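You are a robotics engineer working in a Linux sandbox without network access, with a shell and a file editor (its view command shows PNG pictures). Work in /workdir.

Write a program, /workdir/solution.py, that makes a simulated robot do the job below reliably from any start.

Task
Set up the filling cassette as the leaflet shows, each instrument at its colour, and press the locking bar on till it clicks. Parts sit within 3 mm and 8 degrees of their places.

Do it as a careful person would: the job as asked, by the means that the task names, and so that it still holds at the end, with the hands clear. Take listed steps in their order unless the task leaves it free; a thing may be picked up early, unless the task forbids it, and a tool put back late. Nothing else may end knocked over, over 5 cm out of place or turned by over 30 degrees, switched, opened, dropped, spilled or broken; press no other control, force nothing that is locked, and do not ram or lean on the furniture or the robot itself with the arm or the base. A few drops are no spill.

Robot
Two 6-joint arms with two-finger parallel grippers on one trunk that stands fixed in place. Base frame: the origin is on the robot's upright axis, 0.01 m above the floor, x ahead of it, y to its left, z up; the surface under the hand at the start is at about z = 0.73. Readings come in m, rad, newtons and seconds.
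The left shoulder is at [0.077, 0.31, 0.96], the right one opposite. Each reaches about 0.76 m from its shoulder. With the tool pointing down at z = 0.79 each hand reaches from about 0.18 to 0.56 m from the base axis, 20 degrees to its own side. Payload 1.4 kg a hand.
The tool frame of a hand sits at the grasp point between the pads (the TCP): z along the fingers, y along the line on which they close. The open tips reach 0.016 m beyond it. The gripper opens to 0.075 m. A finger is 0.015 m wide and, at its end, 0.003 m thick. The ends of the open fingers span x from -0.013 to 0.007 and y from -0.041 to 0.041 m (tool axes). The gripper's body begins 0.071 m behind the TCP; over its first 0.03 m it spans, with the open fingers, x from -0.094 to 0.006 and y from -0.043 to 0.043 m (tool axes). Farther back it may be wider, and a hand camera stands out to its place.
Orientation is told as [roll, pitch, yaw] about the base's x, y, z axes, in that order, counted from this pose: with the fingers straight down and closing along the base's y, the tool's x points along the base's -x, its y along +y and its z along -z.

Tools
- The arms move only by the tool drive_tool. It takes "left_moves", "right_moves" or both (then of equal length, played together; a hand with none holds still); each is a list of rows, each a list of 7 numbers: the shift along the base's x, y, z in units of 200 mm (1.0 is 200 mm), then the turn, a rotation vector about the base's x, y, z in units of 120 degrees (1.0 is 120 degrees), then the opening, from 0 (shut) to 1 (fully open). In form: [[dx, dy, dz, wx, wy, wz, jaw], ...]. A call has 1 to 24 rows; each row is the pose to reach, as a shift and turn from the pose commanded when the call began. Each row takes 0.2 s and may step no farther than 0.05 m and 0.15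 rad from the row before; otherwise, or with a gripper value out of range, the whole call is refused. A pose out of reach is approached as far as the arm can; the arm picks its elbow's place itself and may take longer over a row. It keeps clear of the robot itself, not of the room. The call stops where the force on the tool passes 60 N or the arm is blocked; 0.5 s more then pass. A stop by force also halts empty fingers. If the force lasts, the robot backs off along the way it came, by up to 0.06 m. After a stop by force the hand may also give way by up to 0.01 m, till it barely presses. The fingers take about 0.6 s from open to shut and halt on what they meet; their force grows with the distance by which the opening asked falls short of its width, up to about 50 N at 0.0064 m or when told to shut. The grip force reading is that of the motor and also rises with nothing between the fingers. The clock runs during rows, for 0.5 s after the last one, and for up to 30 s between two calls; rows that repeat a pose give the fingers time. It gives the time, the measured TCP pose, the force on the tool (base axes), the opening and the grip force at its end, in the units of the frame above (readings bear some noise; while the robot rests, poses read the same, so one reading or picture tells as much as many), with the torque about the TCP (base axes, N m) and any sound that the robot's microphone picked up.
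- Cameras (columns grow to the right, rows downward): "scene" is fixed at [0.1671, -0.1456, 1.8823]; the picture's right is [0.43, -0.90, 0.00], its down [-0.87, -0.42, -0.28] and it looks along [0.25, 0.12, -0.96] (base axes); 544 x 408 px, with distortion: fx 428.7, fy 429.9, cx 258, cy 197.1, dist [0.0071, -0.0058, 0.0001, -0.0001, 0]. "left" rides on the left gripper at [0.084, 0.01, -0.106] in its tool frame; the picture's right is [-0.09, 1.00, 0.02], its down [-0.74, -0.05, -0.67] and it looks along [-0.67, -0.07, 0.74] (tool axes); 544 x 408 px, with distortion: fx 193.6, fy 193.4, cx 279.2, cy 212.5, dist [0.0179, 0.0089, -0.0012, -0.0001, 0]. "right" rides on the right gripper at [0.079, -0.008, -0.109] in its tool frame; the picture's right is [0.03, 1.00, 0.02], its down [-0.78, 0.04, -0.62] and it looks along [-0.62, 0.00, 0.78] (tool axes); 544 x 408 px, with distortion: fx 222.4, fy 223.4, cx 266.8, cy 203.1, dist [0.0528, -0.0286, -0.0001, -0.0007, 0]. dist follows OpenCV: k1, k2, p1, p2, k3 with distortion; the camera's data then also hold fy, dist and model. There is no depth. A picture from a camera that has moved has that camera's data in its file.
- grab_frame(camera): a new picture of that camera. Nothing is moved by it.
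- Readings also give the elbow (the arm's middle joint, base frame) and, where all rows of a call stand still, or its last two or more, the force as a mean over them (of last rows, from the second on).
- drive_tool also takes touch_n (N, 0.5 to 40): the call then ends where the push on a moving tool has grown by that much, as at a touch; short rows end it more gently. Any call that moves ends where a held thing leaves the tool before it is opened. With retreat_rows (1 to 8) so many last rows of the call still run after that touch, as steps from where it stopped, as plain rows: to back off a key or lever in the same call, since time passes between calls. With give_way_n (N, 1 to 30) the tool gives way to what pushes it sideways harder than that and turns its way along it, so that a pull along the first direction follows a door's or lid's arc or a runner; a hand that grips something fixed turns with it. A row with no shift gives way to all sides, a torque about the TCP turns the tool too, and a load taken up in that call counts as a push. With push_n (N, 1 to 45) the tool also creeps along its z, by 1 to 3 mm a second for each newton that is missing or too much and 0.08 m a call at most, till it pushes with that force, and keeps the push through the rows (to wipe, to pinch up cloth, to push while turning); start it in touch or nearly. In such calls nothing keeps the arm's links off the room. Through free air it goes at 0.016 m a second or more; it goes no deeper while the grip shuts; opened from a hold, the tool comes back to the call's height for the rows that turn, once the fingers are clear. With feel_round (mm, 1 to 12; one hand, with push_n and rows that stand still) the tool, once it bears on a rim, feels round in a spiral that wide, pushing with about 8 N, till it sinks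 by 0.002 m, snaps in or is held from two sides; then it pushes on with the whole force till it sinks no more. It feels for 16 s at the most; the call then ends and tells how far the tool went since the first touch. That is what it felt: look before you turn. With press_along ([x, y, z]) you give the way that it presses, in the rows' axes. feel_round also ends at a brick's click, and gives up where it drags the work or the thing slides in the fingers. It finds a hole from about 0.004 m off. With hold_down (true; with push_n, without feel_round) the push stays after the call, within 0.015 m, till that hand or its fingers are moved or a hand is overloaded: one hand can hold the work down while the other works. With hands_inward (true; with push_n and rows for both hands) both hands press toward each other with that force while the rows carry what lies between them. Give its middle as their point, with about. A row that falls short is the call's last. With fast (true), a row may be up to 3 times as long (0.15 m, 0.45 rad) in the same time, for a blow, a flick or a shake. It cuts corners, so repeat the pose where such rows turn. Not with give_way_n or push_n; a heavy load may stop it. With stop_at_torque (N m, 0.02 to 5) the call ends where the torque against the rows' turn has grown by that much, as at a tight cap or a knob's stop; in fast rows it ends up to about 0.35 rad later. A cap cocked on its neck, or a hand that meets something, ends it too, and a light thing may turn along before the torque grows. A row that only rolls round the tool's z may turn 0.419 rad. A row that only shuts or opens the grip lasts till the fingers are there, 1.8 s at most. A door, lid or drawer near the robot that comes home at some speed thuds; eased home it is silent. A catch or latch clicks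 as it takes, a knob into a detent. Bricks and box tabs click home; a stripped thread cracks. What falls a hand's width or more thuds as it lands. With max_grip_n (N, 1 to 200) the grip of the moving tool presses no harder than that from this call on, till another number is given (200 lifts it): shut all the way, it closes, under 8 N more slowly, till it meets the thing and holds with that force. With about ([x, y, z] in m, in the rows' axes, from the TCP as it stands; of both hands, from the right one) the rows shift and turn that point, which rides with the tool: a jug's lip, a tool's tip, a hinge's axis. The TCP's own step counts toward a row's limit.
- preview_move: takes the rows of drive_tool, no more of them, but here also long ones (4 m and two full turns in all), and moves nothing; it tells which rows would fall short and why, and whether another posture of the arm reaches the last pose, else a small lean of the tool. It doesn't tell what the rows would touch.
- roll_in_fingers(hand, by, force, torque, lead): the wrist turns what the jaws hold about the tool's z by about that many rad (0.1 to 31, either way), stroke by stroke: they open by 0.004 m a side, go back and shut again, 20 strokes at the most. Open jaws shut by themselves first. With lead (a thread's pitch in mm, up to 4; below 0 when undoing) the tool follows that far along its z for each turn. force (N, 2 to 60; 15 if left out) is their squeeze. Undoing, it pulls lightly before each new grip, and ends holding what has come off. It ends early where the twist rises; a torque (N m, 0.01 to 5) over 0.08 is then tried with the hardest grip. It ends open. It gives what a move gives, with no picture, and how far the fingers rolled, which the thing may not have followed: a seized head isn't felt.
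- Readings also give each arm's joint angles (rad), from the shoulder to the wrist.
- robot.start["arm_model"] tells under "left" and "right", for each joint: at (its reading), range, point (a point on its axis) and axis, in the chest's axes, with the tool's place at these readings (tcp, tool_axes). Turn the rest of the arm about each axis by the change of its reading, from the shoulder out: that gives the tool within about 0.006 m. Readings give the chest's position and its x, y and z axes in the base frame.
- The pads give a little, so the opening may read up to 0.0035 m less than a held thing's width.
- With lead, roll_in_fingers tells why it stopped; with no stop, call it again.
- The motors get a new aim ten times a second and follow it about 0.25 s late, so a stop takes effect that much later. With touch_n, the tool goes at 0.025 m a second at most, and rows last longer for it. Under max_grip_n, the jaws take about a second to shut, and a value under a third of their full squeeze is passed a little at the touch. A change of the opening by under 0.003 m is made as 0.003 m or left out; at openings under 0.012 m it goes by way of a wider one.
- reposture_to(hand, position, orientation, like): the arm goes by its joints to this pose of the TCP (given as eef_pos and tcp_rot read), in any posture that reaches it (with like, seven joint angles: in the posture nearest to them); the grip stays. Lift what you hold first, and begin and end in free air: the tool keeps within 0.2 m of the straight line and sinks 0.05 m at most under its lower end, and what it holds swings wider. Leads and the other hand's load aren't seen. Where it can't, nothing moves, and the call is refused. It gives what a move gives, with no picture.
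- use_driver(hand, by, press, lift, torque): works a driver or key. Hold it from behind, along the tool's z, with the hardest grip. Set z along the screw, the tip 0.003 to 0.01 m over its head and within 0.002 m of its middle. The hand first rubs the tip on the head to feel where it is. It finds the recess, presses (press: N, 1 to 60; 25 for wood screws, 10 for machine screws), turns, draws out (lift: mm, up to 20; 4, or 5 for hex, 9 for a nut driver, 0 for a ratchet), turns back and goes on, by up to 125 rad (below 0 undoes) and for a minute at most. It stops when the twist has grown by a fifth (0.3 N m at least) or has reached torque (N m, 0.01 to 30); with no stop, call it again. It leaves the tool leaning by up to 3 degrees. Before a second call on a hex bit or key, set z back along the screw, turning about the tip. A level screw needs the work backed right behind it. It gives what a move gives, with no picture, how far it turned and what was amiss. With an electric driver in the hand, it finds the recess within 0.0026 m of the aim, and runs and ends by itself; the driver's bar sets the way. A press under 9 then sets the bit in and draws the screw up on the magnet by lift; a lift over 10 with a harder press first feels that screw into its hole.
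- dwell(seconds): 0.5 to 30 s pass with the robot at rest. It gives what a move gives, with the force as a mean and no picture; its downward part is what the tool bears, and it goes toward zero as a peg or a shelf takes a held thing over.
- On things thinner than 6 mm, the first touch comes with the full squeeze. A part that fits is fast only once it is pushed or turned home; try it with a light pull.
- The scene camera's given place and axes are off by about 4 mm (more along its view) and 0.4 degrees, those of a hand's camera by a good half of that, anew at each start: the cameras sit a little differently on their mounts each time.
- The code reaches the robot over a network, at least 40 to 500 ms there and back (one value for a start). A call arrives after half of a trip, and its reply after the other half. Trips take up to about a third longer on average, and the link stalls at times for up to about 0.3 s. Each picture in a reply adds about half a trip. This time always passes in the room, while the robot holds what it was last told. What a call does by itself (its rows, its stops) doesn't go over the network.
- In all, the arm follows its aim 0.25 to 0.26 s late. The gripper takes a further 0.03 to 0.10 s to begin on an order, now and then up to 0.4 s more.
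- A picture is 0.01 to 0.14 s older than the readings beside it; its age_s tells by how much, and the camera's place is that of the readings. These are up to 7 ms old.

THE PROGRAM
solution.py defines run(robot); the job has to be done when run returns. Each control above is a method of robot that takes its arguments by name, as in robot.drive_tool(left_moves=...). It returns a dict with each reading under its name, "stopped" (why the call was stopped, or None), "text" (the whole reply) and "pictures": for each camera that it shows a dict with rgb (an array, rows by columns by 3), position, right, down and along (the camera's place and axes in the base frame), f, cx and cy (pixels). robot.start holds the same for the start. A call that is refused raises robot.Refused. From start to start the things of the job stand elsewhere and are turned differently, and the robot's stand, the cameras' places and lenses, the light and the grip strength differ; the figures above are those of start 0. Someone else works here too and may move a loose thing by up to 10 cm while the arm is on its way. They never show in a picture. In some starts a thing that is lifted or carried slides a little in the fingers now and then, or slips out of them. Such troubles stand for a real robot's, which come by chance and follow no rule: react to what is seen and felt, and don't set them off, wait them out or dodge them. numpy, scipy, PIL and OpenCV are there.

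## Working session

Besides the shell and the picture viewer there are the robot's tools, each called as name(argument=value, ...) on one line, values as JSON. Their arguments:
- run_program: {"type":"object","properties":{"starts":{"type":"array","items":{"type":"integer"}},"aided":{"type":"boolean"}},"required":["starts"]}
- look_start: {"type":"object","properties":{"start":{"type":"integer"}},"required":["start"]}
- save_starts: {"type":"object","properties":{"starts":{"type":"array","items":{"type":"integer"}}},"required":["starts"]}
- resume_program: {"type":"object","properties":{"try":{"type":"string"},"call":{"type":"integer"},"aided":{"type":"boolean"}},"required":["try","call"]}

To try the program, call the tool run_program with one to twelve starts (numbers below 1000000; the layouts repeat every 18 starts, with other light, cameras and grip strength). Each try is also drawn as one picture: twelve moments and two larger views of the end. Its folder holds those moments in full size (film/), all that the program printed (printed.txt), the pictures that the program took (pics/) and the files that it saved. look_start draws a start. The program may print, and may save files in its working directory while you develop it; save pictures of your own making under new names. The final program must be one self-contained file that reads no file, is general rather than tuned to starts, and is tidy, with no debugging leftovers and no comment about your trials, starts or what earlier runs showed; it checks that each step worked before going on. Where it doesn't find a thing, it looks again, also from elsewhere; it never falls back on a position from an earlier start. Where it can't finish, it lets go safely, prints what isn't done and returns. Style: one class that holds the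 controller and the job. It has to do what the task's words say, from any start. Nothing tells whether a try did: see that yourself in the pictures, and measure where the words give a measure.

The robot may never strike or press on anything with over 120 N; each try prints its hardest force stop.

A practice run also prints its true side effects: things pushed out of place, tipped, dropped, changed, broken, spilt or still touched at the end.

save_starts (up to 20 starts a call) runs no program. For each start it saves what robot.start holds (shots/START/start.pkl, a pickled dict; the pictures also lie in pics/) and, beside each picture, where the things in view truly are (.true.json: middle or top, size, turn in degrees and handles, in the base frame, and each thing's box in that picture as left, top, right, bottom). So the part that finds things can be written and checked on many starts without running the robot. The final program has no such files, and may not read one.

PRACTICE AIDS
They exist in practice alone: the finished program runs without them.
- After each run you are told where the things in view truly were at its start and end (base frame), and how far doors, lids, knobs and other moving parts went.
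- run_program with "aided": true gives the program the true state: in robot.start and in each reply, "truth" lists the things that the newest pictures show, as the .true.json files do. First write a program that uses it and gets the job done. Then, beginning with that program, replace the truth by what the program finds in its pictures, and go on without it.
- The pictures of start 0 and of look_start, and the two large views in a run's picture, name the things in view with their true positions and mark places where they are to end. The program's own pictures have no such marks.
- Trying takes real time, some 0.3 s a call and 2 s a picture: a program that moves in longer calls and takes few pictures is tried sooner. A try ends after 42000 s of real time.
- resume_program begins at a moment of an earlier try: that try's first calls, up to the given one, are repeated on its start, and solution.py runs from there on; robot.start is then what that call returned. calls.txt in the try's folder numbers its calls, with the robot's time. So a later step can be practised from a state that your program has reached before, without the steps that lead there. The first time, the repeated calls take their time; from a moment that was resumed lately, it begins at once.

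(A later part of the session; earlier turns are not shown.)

```bash
cd /workdir && cat build.sh && ls runs | tail -30 && for d in runs/046_*; do echo == $d; grep -E "SETBACK|STOPPED|ROOM|SLID" $d/log.txt | head -20; done
```

```text
#!/bin/bash
cd /workdir
cat src/*.py dev/base.py > job.py
if [ -n "$1" ]; then cat job.py $(for t in "$@"; do echo dev/$t.py; done) > solution.py; else cat src/*.py | grep -v '#dev$' > solution.py; fi
python3 -m py_compile solution.py
044_start119
044_start120
044_start132
044_start150
044_start500010
044_start83
045_start103
045_start104
045_start105
045_start106
045_start107
045_start109
045_start110
045_start111
045_start113
045_start115
045_start116
045_start117
046_start102
046_start116
046_start121
046_start124
046_start126
046_start128
046_start130
046_start135
046_start136
046_start137
046_start138
046_start168
== runs/046_start102
   SLID 515
   SLID 523
== runs/046_start116
== runs/046_start121
   SLID 503
== runs/046_start124
   SLID 389
  STOPPED 436 stopped in row 4 (right hand): the held thing left the tool; the commanded pose is now the measured one
SETBACK 436 stopped in row 4 (right hand): the held thing left the tool; the commanded pose is now the measured one
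  STOPPED 439 stopped in row 3 (right hand): the force on the tool changed by as much as was asked; the commanded pose now lies on the row's line, as far along as the tool got
== runs/046_start126
   SLID 243
   SLID 473
== runs/046_start128
== runs/046_start130
   SLID 382
== runs/046_start135
== runs/046_start136
== runs/046_start137
  STOPPED 59 stopped in row 1 (right hand): the held thing left the tool; the commanded pose is now the measured one
SETBACK 59 stopped in row 1 (right hand): the held thing left the tool; the commanded pose is now the measured one
   SLID 456
== runs/046_start138
   SLID 154
== runs/046_start168
```

```bash
cd /workdir; cat ends.py; head -3 e45.txt; wc src/*
```

```text
# offsets of the true end positions from the seats; rows: cassette, 2 rails, red..black, stand, cup, holder, bar (x y z yaw)
import sys, numpy as np
from scipy.optimize import least_squares
N=['rail','rail','red','or','ye','gr','bl','pu','wh','bk','stand','cup','hold','bar']
S=np.array([(-24,40),(-24,-40)]+[(-115+26*k,0) for k in range(8)]+[(117,55),(117,-3),(117,-60),(-24,0)],float)
for line in open(sys.argv[1]):
    name,rest=line.split(':'); A=np.array([[float(x) for x in r.split()] for r in rest.split(';')]); c=A[0]; P=A[1:]
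    def local(v):
        a=np.radians(c[3]+v[0]); R=np.array([[np.cos(a),np.sin(a)],[-np.sin(a),np.cos(a)]])
        L=(P[:,:2]-c[:2])@R.T; s=S.copy(); s[:2,1]=40*np.sign(L[:2,1]); return L-s*v[1]
    def f(v):
        E=local(v); E[2:10,1]=0; return E.ravel()
    v=least_squares(f,[0,1],bounds=([-.5,.8],[.5,1.2])).x; E=local(v); d=np.linalg.norm(E,axis=1)
    yaw=(P[:,3]-c[3]+90)%180-90; yaw[2]=(P[2,3]-c[3]+180)%360-180; yaw[11:13]=0
    print(name,'scale %.3f worst %.1f (%s) yaw %.0f'%(v[1],d.max(),N[d.argmax()],abs(yaw).max()),'dz',(P[:,2]-c[2]).astype(int),'along',E[2:10,1].round(1))
103: 456 -171 750 -96;419 -143 748 84;499 -152 748 84;469 -56 753 -96;466 -82 753 -96;465 -108 753 -96;460 -135 753 -96;457 -160 753 -96;454 -187 753 84;453 -213 753 -96;449 -238 753 -96;499 -295 757 -96;441 -288 752 -8;384 -282 756 -99;459 -147 769 84
104: 439 -115 754 -84;396 -95 752 -84;477 -86 752 96;425 2 757 -84;430 -25 757 -84;432 -51 757 -84;435 -78 757 96;438 -104 757 96;440 -130 757 -84;445 -157 757 -84;445 -183 757 -84;508 -227 761 -84;449 -234 756 -109;392 -239 760 89;437 -90 773 96
105: 448 -131 760 -98;491 -114 758 82;413 -103 758 82;465 -19 763 -99;461 -45 763 -98;457 -70 763 -98;454 -95 763 -98;450 -121 763 -99;446 -146 763 -98;443 -171 763 -98;439 -196 763 -98;485 -253 767 82;429 -244 762 -103;373 -237 766 16;452 -108 779 82
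   165    977   6411 src/1a_geo.py
   187   1595  10770 src/1b_shapes.py
   211   1371  10260 src/2a_vis.py
   362   2849  20750 src/2b_parts.py
    76    506   3747 src/2c_plan.py
   240   1348  12332 src/3a_job.py
   382   3005  23690 src/3b_job.py
   379   2199  19933 src/3c_job.py
  2002  13850 107893 total
```

```bash
cd /workdir && ./build.sh && cp solution.py solution_v11.py && rm -rf src_v11 && cp -r src src_v11; grep -nE "truth|#dev|pickle|open\(" solution.py; awk 'length>120' solution.py | wc -l; wc solution.py; grep -n "^class \|^def " solution.py; grep -n "print(" solution.py
```

```text
0
  1979  13623 105756 solution.py
25:def rot(vector):
29:def rotvec(R):
33:def pose(position=(0, 0, 0), R=np.eye(3)):
39:def twist(v):
43:def untwist(T):
47:def turn(axis, degrees):
51:def raised(T, height):
55:def apply(T, points):
59:def difference(A, B):
64:def nudged(T, v):
68:def distance(A, B, lever):
73:def wrap(angle):
90:def shoulder(hand):
94:def chain(hand, q):
105:def joints(hand, T):
126:def gravity_torque(hand, q):
134:def path(hand, A, B, step):
152:def gripper_hulls(gap):
160:def gripper_points(gap):
170:def box(xs, ys, zs):
174:def circle(radius, z, x=0.0, y=0.0, count=32):
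179:def lathed(*profile):
183:def loop(points):
188:def hoop(points):
194:def rim(radius, z, side, x=0.0):
198:def rounded(x, y, z, length, width, radius):
207:def make_shape(pieces, marks=()):
233:def rail_shape():
241:def handle_shape():
248:def make_kind(shape, grips, ends, entry, aim, leeway=2.5, looms=0.0, turns=(0, 180), faces=(), extra=()):
262:def round_kind(shape, height, width):
270:def make_fixture(name, body, grips):
328:def cassette_pattern():
344:def make_parts():
356:def project(view, points):
367:def sample(image, pixels):
375:def blur(image, sigma):
379:def brightness(view, points):
383:def plane_grid(xs, ys, z=0.0):
388:def cover(view, hulls, margin):
399:def likeness(view, colour):
422:def peak_offset(before, at, after):
426:def finger_tips(views):
448:def patch_maps(view):
452:def patch_score(view, T, unit, free):
463:def cassette_candidates(view, height, unit):
486:def align_patches(view, T, unit):
503:def match_slots(view, T, unit, free):
529:def lock_slots(view, T, unit, free, scales):
542:def fit_cassette(view, guess, unit, free):
554:def search_cassette(view, guess, unit, free):
568:def hidden(shape, eye, points):
580:def outline(view, shape, T, unit, others):
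605:def pixel_slopes(view, edges, frame, spread):
611:def gradients(image, sigma):
616:def edge_tensor(view, sigma):
627:def search_edges(view, edges, slopes, colour, start, width, sigma):
650:def match_edges(view, edges):
665:def agreement(offsets, strength):
669:def solve_edges(edges, across, offsets, strength, start):
678:def fit_part(view, part, guess, frame, spread, unit, others=()):
709:def track_cassette(view, guess, shift, unit, others):
726:def merit(fit):
730:def convincing(part, fit, ease=0.0):
742:def resting(kind, rest, unit):
749:def either_side(image, pixels, axis):
753:def blob_peaks(view, part, lying, middle, unit):
763:def stripe_peaks(view, part, lying, middle, unit):
783:def edge_peaks(view, part, lying, middle, unit):
805:def part_candidates(view, part, rest, middle, unit):
818:def wall_light(view, T, unit, heights):
825:def telltale(view, part, fit, unit):
842:def credit(view, part, fit, unit):
851:def mirror_lead(view, T, unit):
864:def by_the_ends(view, part, T, unit):
877:def teeth_show(view, T, unit):
884:def end_for_end(part, T, unit):
888:def right_way_round(view, part, T, unit):
907:def burs_show(view, T, unit):
920:def by_the_burs(view, T, unit):
934:def grips(kind, lying, unit):
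957:def placed(tools, points):
961:def lean_cost(tools):
968:def reach_cost(hand, tools):
975:def relief(middle, solids, margin):
985:def intrusion(heights, middle, points):
991:def crowding(room, tools, openings):
1005:class CassetteJob:
1978:def run(robot):
1969:            print("The cassette is set up, and the locking bar has clicked.")
1971:            print(f"Stopped: {error}. Not done: {', '.join(part.name for part in self.parts if not part.seated)}.")
```

```bash
cd /workdir && sed -n 1,560p solution.py
```

```text
"""Sets up the dental filling cassette: rails, instruments, small fittings, locking bar.

The slotted floor of the cassette serves as a measuring target for the hand cameras. It first
calibrates both arms, and then guides every held part into its seat. Lengths are in metres;
tables of shapes are in millimetres at nominal size, and the common scale is measured.
"""
from contextlib import suppress
from types import SimpleNamespace as Record

import cv2
import numpy as np
from numpy.linalg import inv, norm
from scipy.optimize import least_squares
from scipy.spatial import ConvexHull
from scipy.spatial.transform import Rotation

MM = 0.001
UP = np.array([0.0, 0.0, 1.0])
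HANDS = ("right", "left")
SIDE = {"left": 1.0, "right": -1.0}


# ---------------------------------------------------------------- poses

def rot(vector):
    return cv2.Rodrigues(np.array(vector, float))[0]


def rotvec(R):
    return Rotation.from_matrix(R).as_rotvec()


def pose(position=(0, 0, 0), R=np.eye(3)):
    T = np.eye(4)
    T[:3, :3], T[:3, 3] = R, position
    return T


def twist(v):
    return pose(v[:3], rot(v[3:]))


def untwist(T):
    return np.r_[T[:3, 3], rotvec(T[:3, :3])]


def turn(axis, degrees):
    return pose(R=rot(np.eye(3)["xyz".index(axis)] * np.radians(degrees)))


def raised(T, height):
    return pose(UP * height) @ T


def apply(T, points):
    return np.asarray(points) @ T[:3, :3].T + T[:3, 3]


def difference(A, B):
    """Shift and turn, in base axes, that lead from pose B to pose A."""
    return np.r_[A[:3, 3] - B[:3, 3], rotvec(A[:3, :3] @ B[:3, :3].T)]


def nudged(T, v):
    return pose(T[:3, 3] + v[:3], rot(v[3:]) @ T[:3, :3])


def distance(A, B, lever):
    """How far apart two poses are; a turn counts by how far it moves a point at the lever's length."""
    return norm(difference(A, B) * [1, 1, 1, lever, lever, lever])


def wrap(angle):
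    return (angle + np.pi) % (2 * np.pi) - np.pi


DOWN = turn("y", 180)

# ---------------------------------------------------------------- arms

UPPER_ARM, FOREARM, FOREARM_BEND = 0.264, np.hypot(0.06, 0.245), np.arctan2(0.06, 0.245)
LINKS = np.array([[0, 0, 0], [0.02, 0, 0], [0, 0, UPPER_ARM], [-0.06, 0, 0.245], [0, 0, 0.074], [0, 0, 0]])
AXES = np.eye(3)[[2, 1, 1, 1, 0, 2]]
WRIST_TO_TCP = np.array([0.044, 0, 0.1663])
JAW = 0.075
FINGER_TIP = np.array([5.5, 39.5, 16.3]) * MM
PAD = np.array([-0.8, 0, 9.3]) * MM


def shoulder(hand):
    return np.array([0.06, 0.3 * SIDE[hand], 0.96])


def chain(hand, q):
    """The tool's pose, and a point on and the direction of each joint's axis."""
    R, p, points, axes = np.eye(3), shoulder(hand), [], []
    for link, axis, angle in zip(LINKS, AXES, q):
        p = p + R @ link
        R = R @ rot(axis * angle)
        points.append(p)
        axes.append(R @ axis)
    return pose(p + R @ WRIST_TO_TCP, R), np.array(points), np.array(axes)


def joints(hand, T):
    """Joint angles for tool poses (..., 4, 4), and the least margin to a limit in rad."""
    R = T[..., :3, :3]
    wrist = T[..., :3, 3] - R @ WRIST_TO_TCP - shoulder(hand)
    q1 = np.arctan2(wrist[..., 1], wrist[..., 0])
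    c, s = np.cos(q1)[..., None], np.sin(q1)[..., None]
    ahead, across = c * R[..., 0, :] + s * R[..., 1, :], c * R[..., 1, :] - s * R[..., 0, :]
    q5, q6 = -np.arcsin(np.clip(across[..., 2], -1, 1)), np.arctan2(across[..., 0], across[..., 1])
    pitch = np.arctan2(ahead[..., 2], R[..., 2, 2]) % (2 * np.pi)
    out = np.hypot(wrist[..., 0], wrist[..., 1]) - LINKS[1, 0] - LINKS[4, 2] * np.sin(pitch)
    rise = wrist[..., 2] - LINKS[4, 2] * np.cos(pitch)
    cosine = (out ** 2 + rise ** 2 - UPPER_ARM ** 2 - FOREARM ** 2) / (2 * UPPER_ARM * FOREARM)
    bend = np.arccos(np.clip(cosine, -1, 1))
    q2 = np.arctan2(out, rise) - np.arctan2(FOREARM * np.sin(bend), UPPER_ARM + FOREARM * np.cos(bend))
    q3 = bend + FOREARM_BEND
    q4 = pitch - q2 - q3
    margin = np.min([1.5 * bend - 0.51 - 5 * np.maximum(cosine - 1, 0), 3.05 - q3, 1.53 - abs(q4), 1.5 - abs(q5),
                     2.05 - abs(q6)], axis=0)
    return np.stack([q1, q2, q3, q4, q5, q6], -1), margin


def gravity_torque(hand, q):
    tool, points, axes = chain(hand, q)
    centres = np.array([points[1], (points[1] + points[2]) / 2, (points[2] + points[3]) / 2, points[4],
                        points[4] + 0.03 * tool[:3, 2], apply(tool, [-0.035, 0, -0.1])])
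    weights = -9.8 * np.outer([0, 1.4, 1.0, 0.45, 0.4, 0.7], UP)
    return np.array([np.cross(centres[j:] - points[j], weights[j:]).sum(0) @ axes[j] for j in range(6)])


def path(hand, A, B, step):
    """Poses from A to B: the wrist goes straight, and the tool turns the way its joints allow."""
    qa, qb = joints(hand, A)[0], joints(hand, B)[0]
    swing = (qb[0] - qb[5]) - (qa[0] - qa[5])
    quaternion = Rotation.from_matrix(B[:3, :3] @ A[:3, :3].T).as_quat()
    swing += wrap(2 * np.arctan2(quaternion[2], quaternion[3]) - swing)
    lean = rotvec(rot(-UP * swing) @ B[:3, :3] @ A[:3, :3].T)
    start, end = apply(A, -WRIST_TO_TCP), apply(B, -WRIST_TO_TCP)
    angle = np.hypot(swing, norm(lean))
    count = int(max((norm(end - start) + 0.12 * abs(swing) + 0.18 * norm(lean)) / step, angle / 0.13)) + 1
    poses = []
    for t in np.arange(1, count + 1) / count:
        T = pose(start + t * (end - start), rot(UP * swing * t) @ rot(lean * t) @ A[:3, :3]) @ pose(WRIST_TO_TCP)
        T[2, 3] = A[2, 3] + t * (B[2, 3] - A[2, 3])
        poses.append(T)
    return poses


def gripper_hulls(gap):
    """Convex pieces of the fingers and of the gripper's body, in the tool frame."""
    sections = [(16.3, -8, 3.3), (0, -21, 5.5), (-13, -31, 7), (-45, -55, 22), (-56, -92, 25), (-70, -92, 25)]
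    rings = [[(x, y, z) for x in (back, 6.5) for y in (0, thick)] for z, back, thick in sections]
    pieces = [np.array(a + b) * MM + [0, gap / 2, 0] for a, b in zip(rings, rings[1:])]
    return pieces + [p * [1, -1, 1] for p in pieces] + [box((-94, 7), (-50, 50), (-130, -56)) * MM]


def gripper_points(gap):
    """Points on the fingers, the gripper's body and the camera, in the tool frame."""
    hulls = gripper_hulls(gap) + [box((0, 95), (-24, 24), (-135, -100)) * MM]
    lines = [np.linspace(a, b, int(norm(a - b) / (0.006 - 0.2 * hull[:, 2].max())) + 2)
             for hull in hulls for i, a in enumerate(hull) for j, b in enumerate(hull[:i]) if i ^ j in (1, 2, 4)]
    return np.unique(np.vstack(lines).round(5), axis=0)


# ---------------------------------------------------------------- shapes

def box(xs, ys, zs):
    return np.array([(x, y, z) for x in xs for y in ys for z in zs], float)


def circle(radius, z, x=0.0, y=0.0, count=32):
    a = np.arange(count) * 2 * np.pi / count
    return np.c_[x + radius * np.cos(a), y + radius * np.sin(a), np.full(count, float(z))]


def lathed(*profile):
    return np.vstack([circle(radius, z) for radius, z in profile])


def loop(points):
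    """Edges of a figure on a level face; the body's colour lies to their left."""
    return [(a, b, UP, UP) for a, b in zip(points, np.roll(points, -1, 0))]


def hoop(points):
    """Edges of a line round a cylinder's wall."""
    pairs = [(a, b, a + b - 2 * points.mean(0)) for a, b in zip(points, np.roll(points, -1, 0))]
    return [(a, b, out / norm(out), out / norm(out)) for a, b, out in pairs]


def rim(radius, z, side, x=0.0):
    return loop(circle(radius, z, x, count=int(2.5 * radius) + 8)[::side])


def rounded(x, y, z, length, width, radius):
    """The outline of a level rectangle with round corners, from its middle and its half sides."""
    count = int(radius / 2) + 2
    arc = np.c_[np.cos(np.linspace(0, np.pi / 2, count)), np.sin(np.linspace(0, np.pi / 2, count))]
    arc = (arc - 1) * (radius - 0.01) + [length, width]
    points = np.vstack([arc, arc[::-1] * [-1, 1], -arc, arc[::-1] * [1, -1]]) + [x, y]
    return np.c_[points, np.full(len(points), z)][norm(points - np.roll(points, 1, 0), axis=1) > 0.1]


def make_shape(pieces, marks=()):
    """A body of convex pieces: their planes, and points along its edges with the two faces' normals."""
    planes, samples = [], []
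    edges = [(*mark, -1) for mark in marks]
    for index, piece in enumerate(pieces):
        hull = ConvexHull(piece)
        planes.append(np.unique(hull.equations.round(5), axis=0))
        for face, normal in enumerate(hull.equations[:, :3]):
            for corner, other in enumerate(hull.neighbors[face]):
                a, b = piece[np.delete(hull.simplices[face], corner)]
                if np.cross(b - a, normal) @ hull.equations[other, :3] < 0:
                    a, b = b, a
                if other > face and normal @ hull.equations[other, :3] < 0.9999:
                    edges.append((a, b, normal, hull.equations[other, :3], index))
    for a, b, left, right, index in edges:
        count = int(norm(b - a) / 3) + 1
        for t in (np.arange(count) + 0.5) / count:
            point = a + t * (b - a)
            if index < 0 or all((p @ np.r_[point, 1]).max() > 0.01 for i, p in enumerate(planes) if i != index):
                samples.append((point, (b - a) / count, left, right))
    points, steps, left, right = np.moveaxis(samples, 1, 0)
    corners = np.vstack(pieces or [points])
    return Record(pieces=pieces, planes=planes, points=points, steps=steps, left=left, right=right,
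                  corners=corners[ConvexHull(corners).vertices])


def rail_shape():
    teeth = []
    for x in range(-104, 105, 26):
        ends = np.clip([x - 7.4, x + 7.4], -104, 104)
        teeth.append(np.vstack([box(ends, (-6, 6), (8.9, 15.8)), box(ends + [1.7, -1.7], (-6, 6), (19.4,))]))
    return make_shape([box((-104, 104), (-6, 6), (0, 8.9))] + teeth)


def handle_shape():
    """An instrument's handle along x, with its eight grey rings."""
    marks = [edge for x in (-32, -28, -24, -20, 20, 24, 28, 32) for side in (-1, 1)
             for edge in hoop(circle(5.1, x + 0.6 * side, count=12)[::side, [2, 0, 1]])]
    return make_shape([lathed((2.9, -54), (5.03, -48.7), (5.03, 48.7), (2.9, 54))[:, [2, 0, 1]]], marks)


def make_kind(shape, grips, ends, entry, aim, leeway=2.5, looms=0.0, turns=(0, 180), faces=(), extra=()):
    """What parts of one form have in common.

    grips: middle, direction of the jaws, width, how far the tips reach below the middle, and cost.
    ends: the points that have to meet the seat. entry: the height at which they meet its guides.
    aim: how closely they are steered there. leeway: how far off its place the seated part may be.
    looms: how much nearer than it is the held part looks, since its outline blurs outward.
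    turns: the angles about z that leave the part as it is. faces: the other ways in which it may lie.
    """
    return Record(shape=shape, grips=grips, ends=np.array(ends), entry=entry, aim=aim, leeway=leeway, looms=looms,
                  turns=[turn("z", angle) for angle in turns], rests=[np.eye(4)] + [turn(*face) for face in faces],
                  solids=list(extra) + shape.pieces, long=shape.corners.max() > 50)


def round_kind(shape, height, width):
    grips = [((0, 0, z), (np.cos(a), np.sin(a), 0), width, reach, cost) for a in np.radians(np.arange(0, 180, 15))
             for z, reach, cost in ((height, 8, 0), (height, 3, 0.6), (height / 2, 3, 4))]
    grips.append(((0, 0, shape.corners.max() / 2), UP, shape.corners.max(), 4, 1))
    return make_kind(shape, grips, ends=[(0, 0, 0), (0, 0, 10)], entry=7, aim=1.0, looms=2.0,
                     turns=range(0, 360, 15), faces=[("x", 90), ("x", 180)])


def make_fixture(name, body, grips):
    """A thing that is not carried, but may be gripped and drawn aside."""
    return Record(name=name, kind=Record(shape=make_shape([body]), solids=[body], grips=grips))


ALONG, ACROSS = np.eye(3)[:2]
RAIL = make_kind(
    rail_shape(), ends=[(-80, 0, 0), (80, 0, 0)], entry=7, aim=1.2, faces=[("x", 90), ("x", 180)],
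    grips=[((0, 0, 14), ALONG, 15, 4.5, 0), ((0, 0, 19), ALONG, 15, 4.5, 2)]
    + [((x, 0, 11), ACROSS, 12, 7, 0.3 + abs(x) / 20) for x in (-26, 0, 26)]
    + [((x, 0, 9.7), UP, 19.4, 3, 0.5 + abs(x) / 20) for x in (-26, 0, 26)])
BAR = make_kind(
    make_shape([box((-117, 117), (-8, 8), (0, 8.7)), box((-19.6, 19.6), (-5.8, 5.8), (9.8, 19))],
               rim(4, 8.7, -1, -109) + rim(4, 8.7, -1, 109)),
    ends=[(-109, 0, 0), (109, 0, 0)], entry=9.5, aim=0.9, faces=[("x", 90)],
    grips=[((0, 0, 14), ALONG, 40, 4.5, 0), ((0, 0, 19), ALONG, 40, 6, 2), ((0, 0, 14), ACROSS, 12, 4.5, 0.6)])
HANDLE = make_kind(
    handle_shape(), ends=[(-40, 0, 0), (40, 0, 0)], entry=8, aim=1.5, leeway=1.2, looms=1.0,
    extra=[box((-84, 84), (-6, 6), (-1, 1))],
    grips=[((x, 0, 0), (0, np.cos(a), np.sin(a)), 10, reach,
            abs(x) / 20 + 4 * abs(a) + (8 - reach) * (10 + abs(x)) / 40)
           for x in (-20, -13, 0, 13, 20) for a in np.arange(-2, 3) * np.pi / 16 for reach in (8, 4.3)])
CUP = round_kind(make_shape([lathed((13.2, 0), (14.3, 2), (14.9, 27.6))], rim(12, 27.6, -1)), 18, 30)
HOLDER = round_kind(make_shape([lathed((10.5, 0), (12, 2), (12, 33.9))], rim(6.9, 34.4, -1) + rim(8.95, 34, 1)), 21, 24)
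PLAIN_WALL = make_shape([], [edge for z in range(9, 29, 3) for edge in hoop(circle(12, z, count=24))])
STAND = make_kind(
    make_shape([np.vstack([box((-11.4, 11.4), (-21.2, 21.2), (0.4,)), box((-11.7, 11.7), (-21.5, 21.5), (24.5,))])]),
    ends=[(0, -22, 0), (0, 22, 0)], entry=7, aim=1.0, looms=0.7, faces=[("y", 90), ("x", 90)],
    extra=[box((-6.2, 6.2), (-16, 16), (24, 38))],
    grips=[((0, 0, 17), axis, width, reach, cost + (8 - reach) / 8)
           for axis, width, cost in ((ALONG, 24, 0.2), (ACROSS, 44, 0)) for reach in (8, 3)]
    + [((x, 0, 12.4), UP, 24.5, reach, 5 - reach) for x in (-9.5, 9.5) for reach in (2.5, 1.5)])
WALL = make_fixture("cassette", box((-60, 60), (-1, 1), (0, 17)),
                    [((x, 0, 14), ACROSS, 5, 3, abs(x) / 50) for x in range(-50, 55, 26)])
RIB = make_fixture("drying tray", box((-46, 46), (-5, 5), (-16, 5)),
                   [((x, y, -1), (np.cos(a), 0, np.sin(a)), 20, 5, abs(a) + abs(y) / 20)
                    for x in (-40, 40) for y in (-6, 0, 6) for a in (-0.3, -0.15, 0, 0.15, 0.3)])

RACK_OUTLINE = np.array([102, 26])
RACK_RIBS = [box((34 * side, 46 * side), (-45, 45), (0, 5)) for side in (-1, 1)]
COLOURS = ("red", "orange", "yellow", "green", "blue", "purple", "white", "black")
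HUES = {"red": (1, 12, 0.45), "orange": (26, 11, 0.45), "yellow": (51, 11, 0.45), "green": (131, 20, 0.36),
        "blue": (216, 16, 0.48), "purple": (267, 18, 0.35), "teal": (174, 18, 0.45), "pink": (335, 16, 0.27),
        "copper": (7, 12, 0.55), "navy": (218, 18, 0.33)}
LANES = -115.0 + 26 * np.arange(8)
PATCHES = np.array([[(x, y, 0) for y in (-79, 79)] for x in LANES[:6]])
SLOTS = np.array([(x + 0.25, y - 0.25, 0) for x in range(-135, 136, 10) for y in range(-60, 61, 20)])
RIMS = [(0, 0, 17.4, 144, 94, 7), (117, -60, 6.3, 14.3, 14.3, 14.3), (117, -3, 6.3, 17.3, 17.3, 17.3),
        (117, 55, 6.6, 14.6, 24.5, 1)]
FLOOR_HEIGHT = 6.0
OUTLINE = np.array([145, 95])
CASSETTE = ([box((-145, 145), (-95, 95), (-FLOOR_HEIGHT, 0)), box((100, 135), (-75, 81), (0, 7))]
            + [box((140 * side, 145 * side), (-95, 95), (0, 18)) for side in (-1, 1)]
            + [box((-145, 145), (90 * side, 95 * side), (0, 18)) for side in (-1, 1)]
            + [box((x - 8, x + 8), (y - 9, y + 9), (0, 7)) for x in (-102, 54) for y in (-40, 40)]
            + [circle(radius, top, x) for x in (-133, 85) for radius, top in ((5.5, 20.5), (3.3, 30))])


def cassette_pattern():
    """What shows of the cassette: the floor's slots and patches, and the rims of the wall and the sockets."""
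    figures = [rounded(x, y, 0, 2.05, 7.1, 2.05) for x, y, _ in SLOTS]
    figures += [rounded(x + 0.25, y - 0.25, 0, 9.7, 9, 2) for x in LANES for y in (-80.8, 80.8)]
    figures += [rounded(*place[:3], *np.subtract(place[3:], 0.9 * side))[::side] for place in RIMS for side in (1, -1)]
    shape = make_shape([], [edge for figure in figures for edge in loop(figure)])
    walls = [np.vstack([rounded(x, y, z, *size) for z in (0, 6.3)]) for x, y, _, *size in RIMS[1:]]
    for side in (-1, 1):
        walls += [box((143 * side, 145 * side), (-95, 95), (0, 17)), box((-145, 145), (93 * side, 95 * side), (0, 17))]
    shape.planes = make_shape(walls).planes
    return Record(name="cassette", kind=Record(shape=shape), colour="black")


PATTERN = cassette_pattern()


def make_parts():
    """The parts in the leaflet's order, each with its seat in the cassette."""
    rows = [("rail", RAIL, "teal", (-24, y, 0), 0) for y in (40, -40)]
    rows += [(colour + " instrument", HANDLE, colour, (x, 0, 14.7), 90) for colour, x in zip(COLOURS, LANES)]
    rows += [("pellet holder", HOLDER, "line", (117, -60, 0), 0), ("liner cup", CUP, "navy", (117, -3, 0), 0),
             ("bur stand", STAND, "copper", (117, 55, 0), 0), ("locking bar", BAR, "pink", (-24, 0, 20.5), 0)]
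    return [Record(name=name, kind=kind, colour=colour, place=np.array(place), yaw=yaw, pose=None, last=None,
                   turns=kind.turns[:1] if colour == "red" else kind.turns, seated=False, lost_at=None, mirages=[])
            for name, kind, colour, place, yaw in rows]

# ---------------------------------------------------------------- pictures

def project(view, points):
    """Pixels of points given in the base frame."""
    X = apply(inv(view.camera), points)
    x, y = np.moveaxis(X[..., :2] / np.maximum(X[..., 2:], 1e-3), -1, 0)
    k1, k2, p1, p2, k3 = view.dist
    r = np.minimum(x * x + y * y, 3.5)
    gain = 1 + r * (k1 + r * (k2 + r * k3))
    return np.stack([view.K[0, 0] * (x * gain + 2 * p1 * x * y + p2 * (r + 2 * x * x)) + view.K[0, 2],
                     view.K[1, 1] * (y * gain + p1 * (r + 2 * y * y) + 2 * p2 * x * y) + view.K[1, 2]], -1)


def sample(image, pixels):
    """Interpolated values at pixels (..., 2); zero outside of the picture."""
    if not pixels.size:
        return np.zeros(pixels.shape[:-1] + image.shape[2:], np.float32)
    grid = np.clip(pixels, -50, 5000).astype(np.float32).reshape(-1, pixels.shape[-2], 2)
    return cv2.remap(image, grid, None, cv2.INTER_LINEAR).reshape(pixels.shape[:-1] + image.shape[2:])


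def blur(image, sigma):
    return cv2.GaussianBlur(image, (0, 0), sigma)


def brightness(view, points):
    return np.log(sample(view.rgb.mean(-1), project(view, points)) + 25)


def plane_grid(xs, ys, z=0.0):
    x, y = np.meshgrid(xs, ys)
    return np.stack([x, y, np.full_like(x, z, dtype=float)], -1)


def cover(view, hulls, margin):
    """Mask of the pixels that convex bodies hide."""
    mask = np.zeros(view.rgb.shape[:2], np.uint8)
    for hull in hulls:
        if apply(inv(view.camera), hull)[:, 2].min() > 0.005:
            outline = cv2.convexHull(np.round(np.clip(project(view, hull), -3000, 3000) * 8).astype(np.int32))
            cv2.fillConvexPoly(mask, outline, 1, shift=3)
    disc = cv2.getStructuringElement(cv2.MORPH_ELLIPSE, (2 * margin + 1, 2 * margin + 1))
    return cv2.dilate(mask, disc).astype(np.float32)


def likeness(view, colour):
    """From 0 to 1: how much each pixel looks like this colour. "line" stands for thin dark lines."""
    if colour not in view.maps:
        rgb = blur(view.rgb, 0.6)
        a, b = rgb[..., 0] - 0.5 * (rgb[..., 1] + rgb[..., 2]), 0.866 * (rgb[..., 1] - rgb[..., 2])
        saturation = np.hypot(a, b) / (rgb.max(-1) + 12)
        light = np.log(view.rgb.mean(-1) + 15)
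        if colour in HUES:
            hue, width, usual = HUES[colour]
            off = wrap(np.arctan2(b, a) - np.radians(hue)) / np.radians(width)
            result = np.clip((saturation / usual - 0.5) / 0.4, 0, 1) * np.exp(-0.25 * np.square(off * off))
        else:
            if colour == "line":
                contrast = 2.5 * cv2.morphologyEx(light, cv2.MORPH_BLACKHAT, np.ones((5, 5)))
            elif colour == "black":
                contrast = 1.2 * (cv2.blur(light, (41, 41)) - light) + 0.2
            else:
                contrast = 1.5 * (light - cv2.blur(light, (41, 41))) + 0.35
            result = np.clip(contrast, 0, 1) * np.clip((0.24 - saturation) / 0.12, 0, 1)
        view.maps[colour] = result.astype(np.float32)
    return view.maps[colour]


def peak_offset(before, at, after):
    return 0.5 * (before - after) / np.minimum(before + after - 2 * at, -1e-9)


def finger_tips(views):
    """Where the camera, as it is said to sit, sees the middle between the open finger tips."""
    view = views[0]
    image = np.percentile([v.rgb.max(-1) for v in views], 70, axis=0).astype(np.float32)
    tips = []
    for side in (-1, 1):
        grid = plane_grid(side * FINGER_TIP[1] + np.arange(-14, 14, 0.1) * MM, np.arange(36, -4, -0.1) * MM,
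                          FINGER_TIP[0])[..., [2, 0, 1]]
        patch = sample(image, project(view, apply(view.tool, grid)))
        dark, bright = np.percentile(patch[-60:], 10), np.median(patch[:150])
        labels = cv2.connectedComponents((patch < (dark + bright) / 2).astype(np.uint8))[1]
        if bright < dark + 25 or not labels[-1].any():
            return None
        rows, columns = np.nonzero(labels == np.bincount(labels[-1][labels[-1] > 0]).argmax())
        tips.append(grid[rows.min(), int(round(columns[rows < rows.min() + 12].mean()))])
    eye = (inv(view.tool) @ view.camera)[:3, 3]
    middle = eye + ((tips[0] + tips[1]) / 2 - eye) * 2 * FINGER_TIP[1] / (tips[1][1] - tips[0][1])
    return middle if abs(tips[0][2] - tips[1][2]) < 2 * MM else None


# ---------------------------------------------------------------- finding the cassette

def patch_maps(view):
    return [likeness(view, colour) for colour in COLOURS[:6]]


def patch_score(view, T, unit, free):
    """About the number of colour patches that show where this pose of the cassette puts them."""
    probes = np.array([(x, y, 0) for x in (-6.5, 6.5, -13, 13) for y in (-3, 3)])
    signs = np.repeat([0.25, -0.25], 4)
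    total = 0.0
    for image, centres in zip(patch_maps(view), PATCHES):
        pixels = project(view, apply(T, (centres[:, None] + probes) * unit))
        total += np.maximum((sample(image, pixels) * sample(free, pixels)) @ signs, 0).sum()
    return total


def cassette_candidates(view, height, unit):
    """Poses on the table at which the rows of colour patches may lie, best first."""
    cell = 0.004
    grid = plane_grid(np.arange(0.15, 0.85, cell), np.arange(-0.6, 0.6, cell), height)
    pixels = project(view, grid)
    maps = [sample(m * view.free, pixels) for m in patch_maps(view)]
    maps = [np.clip(blur(m, 2) - 2.5 * blur(m, 6), 0, 0.2) for m in maps]
    found = []
    for yaw in range(0, 360, 5):
        for stretch in (0.88, 1.0, 1.12):
            total = 0
            for image, centres in zip(maps, PATCHES):
                for x, y, _ in apply(turn("z", yaw), centres) * unit * stretch / cell:
                    total = total + np.roll(image, (-round(y), -round(x)), (0, 1))
            found.append((total.max(), yaw, grid.reshape(-1, 3)[total.argmax()]))
    kept = []
    for _, yaw, place in sorted(found, key=lambda f: -f[0]):
        T = pose(place) @ turn("z", yaw)
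        if all(norm(difference(T, other) * [1, 1, 1, 0, 0, 0.1]) > 0.03 for other in kept):
            kept.append(T)
    return kept[:3]


def align_patches(view, T, unit):
    """Random search for the pose near T that lays the patches on their colours."""
    rng = np.random.default_rng(0)
    spread = np.array([0.01] * 3 + [0.04] * 3)
    points = apply(inv(view.camera) @ T, PATCHES.reshape(-1, 3) * unit)
    tries = rng.normal(size=(6000, 6)) * spread
    for sigma in (6, 5, 4, 3, 3, 3, 3):
        moved = points @ Rotation.from_rotvec(-tries[:, 3:]).as_matrix() + tries[:, None, :3]
        pixels = project(view, apply(view.camera, moved))
        score = sum(sample(blur(m, sigma) - blur(m, 3 * sigma), pixels[:, 2 * i:2 * i + 2]).sum(1)
                    for i, m in enumerate(patch_maps(view)))
        best = tries[np.argsort(0.02 * ((tries / spread) ** 2).sum(1) - score)[:60]]
        jitter = rng.multivariate_normal(np.zeros(6), np.cov(best.T) / 2, 3000)
        tries = np.vstack([best, best[rng.integers(60, size=3000)] + jitter])
    return view.camera @ twist(tries[0]) @ inv(view.camera) @ T


def match_slots(view, T, unit, free):
    """The floor's slots that are found near their expected places, and their pixels."""
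    pixels = project(view, apply(T, plane_grid(np.arange(-299.5, 300), np.arange(-159.5, 160)) * unit / 2))
    floor = np.log(sample(view.rgb.mean(-1), pixels) + 10)
    usable = cv2.erode(sample(free, pixels), np.ones((33, 13))) > 0.99
    x, y = np.meshgrid(np.arange(-9, 10) / 2, np.arange(-19, 20) / 2)
    template = np.clip((np.hypot(x, np.maximum(abs(y) - 5, 0)) - 1.9) / 1.5, -0.5, 0.5).astype(np.float32)
    match = cv2.matchTemplate(floor, template, cv2.TM_CCOEFF_NORMED)
    slots, seen = [], []
    for slot in SLOTS:
        u, v = int(2 * slot[0] + 300), int(2 * slot[1] + 160)
        w = match[v - 35:v - 2, u - 19:u + 2]
        a, b = np.unravel_index(w.argmax(), w.shape)
        if usable[v, u] and w[a, b] > 0.75 and 0 < a < 32 and 0 < b < 20:
            shift = [b - 10 + peak_offset(*w[a, b - 1:b + 2]), a - 16 + peak_offset(*w[a - 1:a + 2, b]), 0]
            slots.append(slot)
            seen.append(slot + np.array(shift) / 2)
    if len(slots) < 12:
        return None
    slots, seen = np.array(slots), np.array(seen)
    shifts = seen - slots
    agree = norm(shifts[:, None] - shifts, axis=-1) < 4
    keep = agree[agree.sum(1).argmax()]
    return slots[keep] * unit, project(view, apply(T, seen[keep] * unit))


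def lock_slots(view, T, unit, free, scales):
    """Refines the cassette's pose on its slots; gives it with the number of slots that fit."""
    for scale in scales:
        found = match_slots(view, T, unit, free)
        if found is None:
            return T, 0
        slots, pixels = found
        fit = least_squares(lambda v: np.r_[(project(view, apply(T @ twist(v), slots)) - pixels).ravel(), 10 * v],
                            np.zeros(6), loss="cauchy", f_scale=scale, x_scale=0.01, max_nfev=15)
        T = T @ twist(fit.x)
    return T, int((norm(fit.fun[:-6].reshape(-1, 2), axis=1) < 0.5).sum())


def fit_cassette(view, guess, unit, free):
    """The cassette's pose near a guess, or None. The patches tell which slot is which."""
    T, count = lock_slots(view, guess, unit, free, (1.5, 0.6))
    if count < 12:
        return None
    options = [T @ pose([x * unit, y * unit, 0]) for x in (0, -10, 10, -20, 20) for y in (0, -20, 20)]
    scores = [patch_score(view, option, unit, free) for option in options]
    best = np.argmax([s - 30 * norm(difference(o, guess)[:3]) for s, o in zip(scores, options)])
    T, count = lock_slots(view, options[best], unit, free, (0.25,))
    return T if count >= 14 and scores[best] > 0.9 and T[2, 2] > 0.98 else None


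def search_cassette(view, guess, unit, free):
    """The cassette's pose near the guess or, failing that, anywhere on the table; or None."""
    T = fit_cassette(view, align_patches(view, guess, unit), unit, free)
    if T is not None and patch_score(view, T, unit, free) > 2.5:
        return T
    for candidate in cassette_candidates(view, guess[2, 3], unit):
        T = fit_cassette(view, align_patches(view, candidate, unit), unit, free)
```

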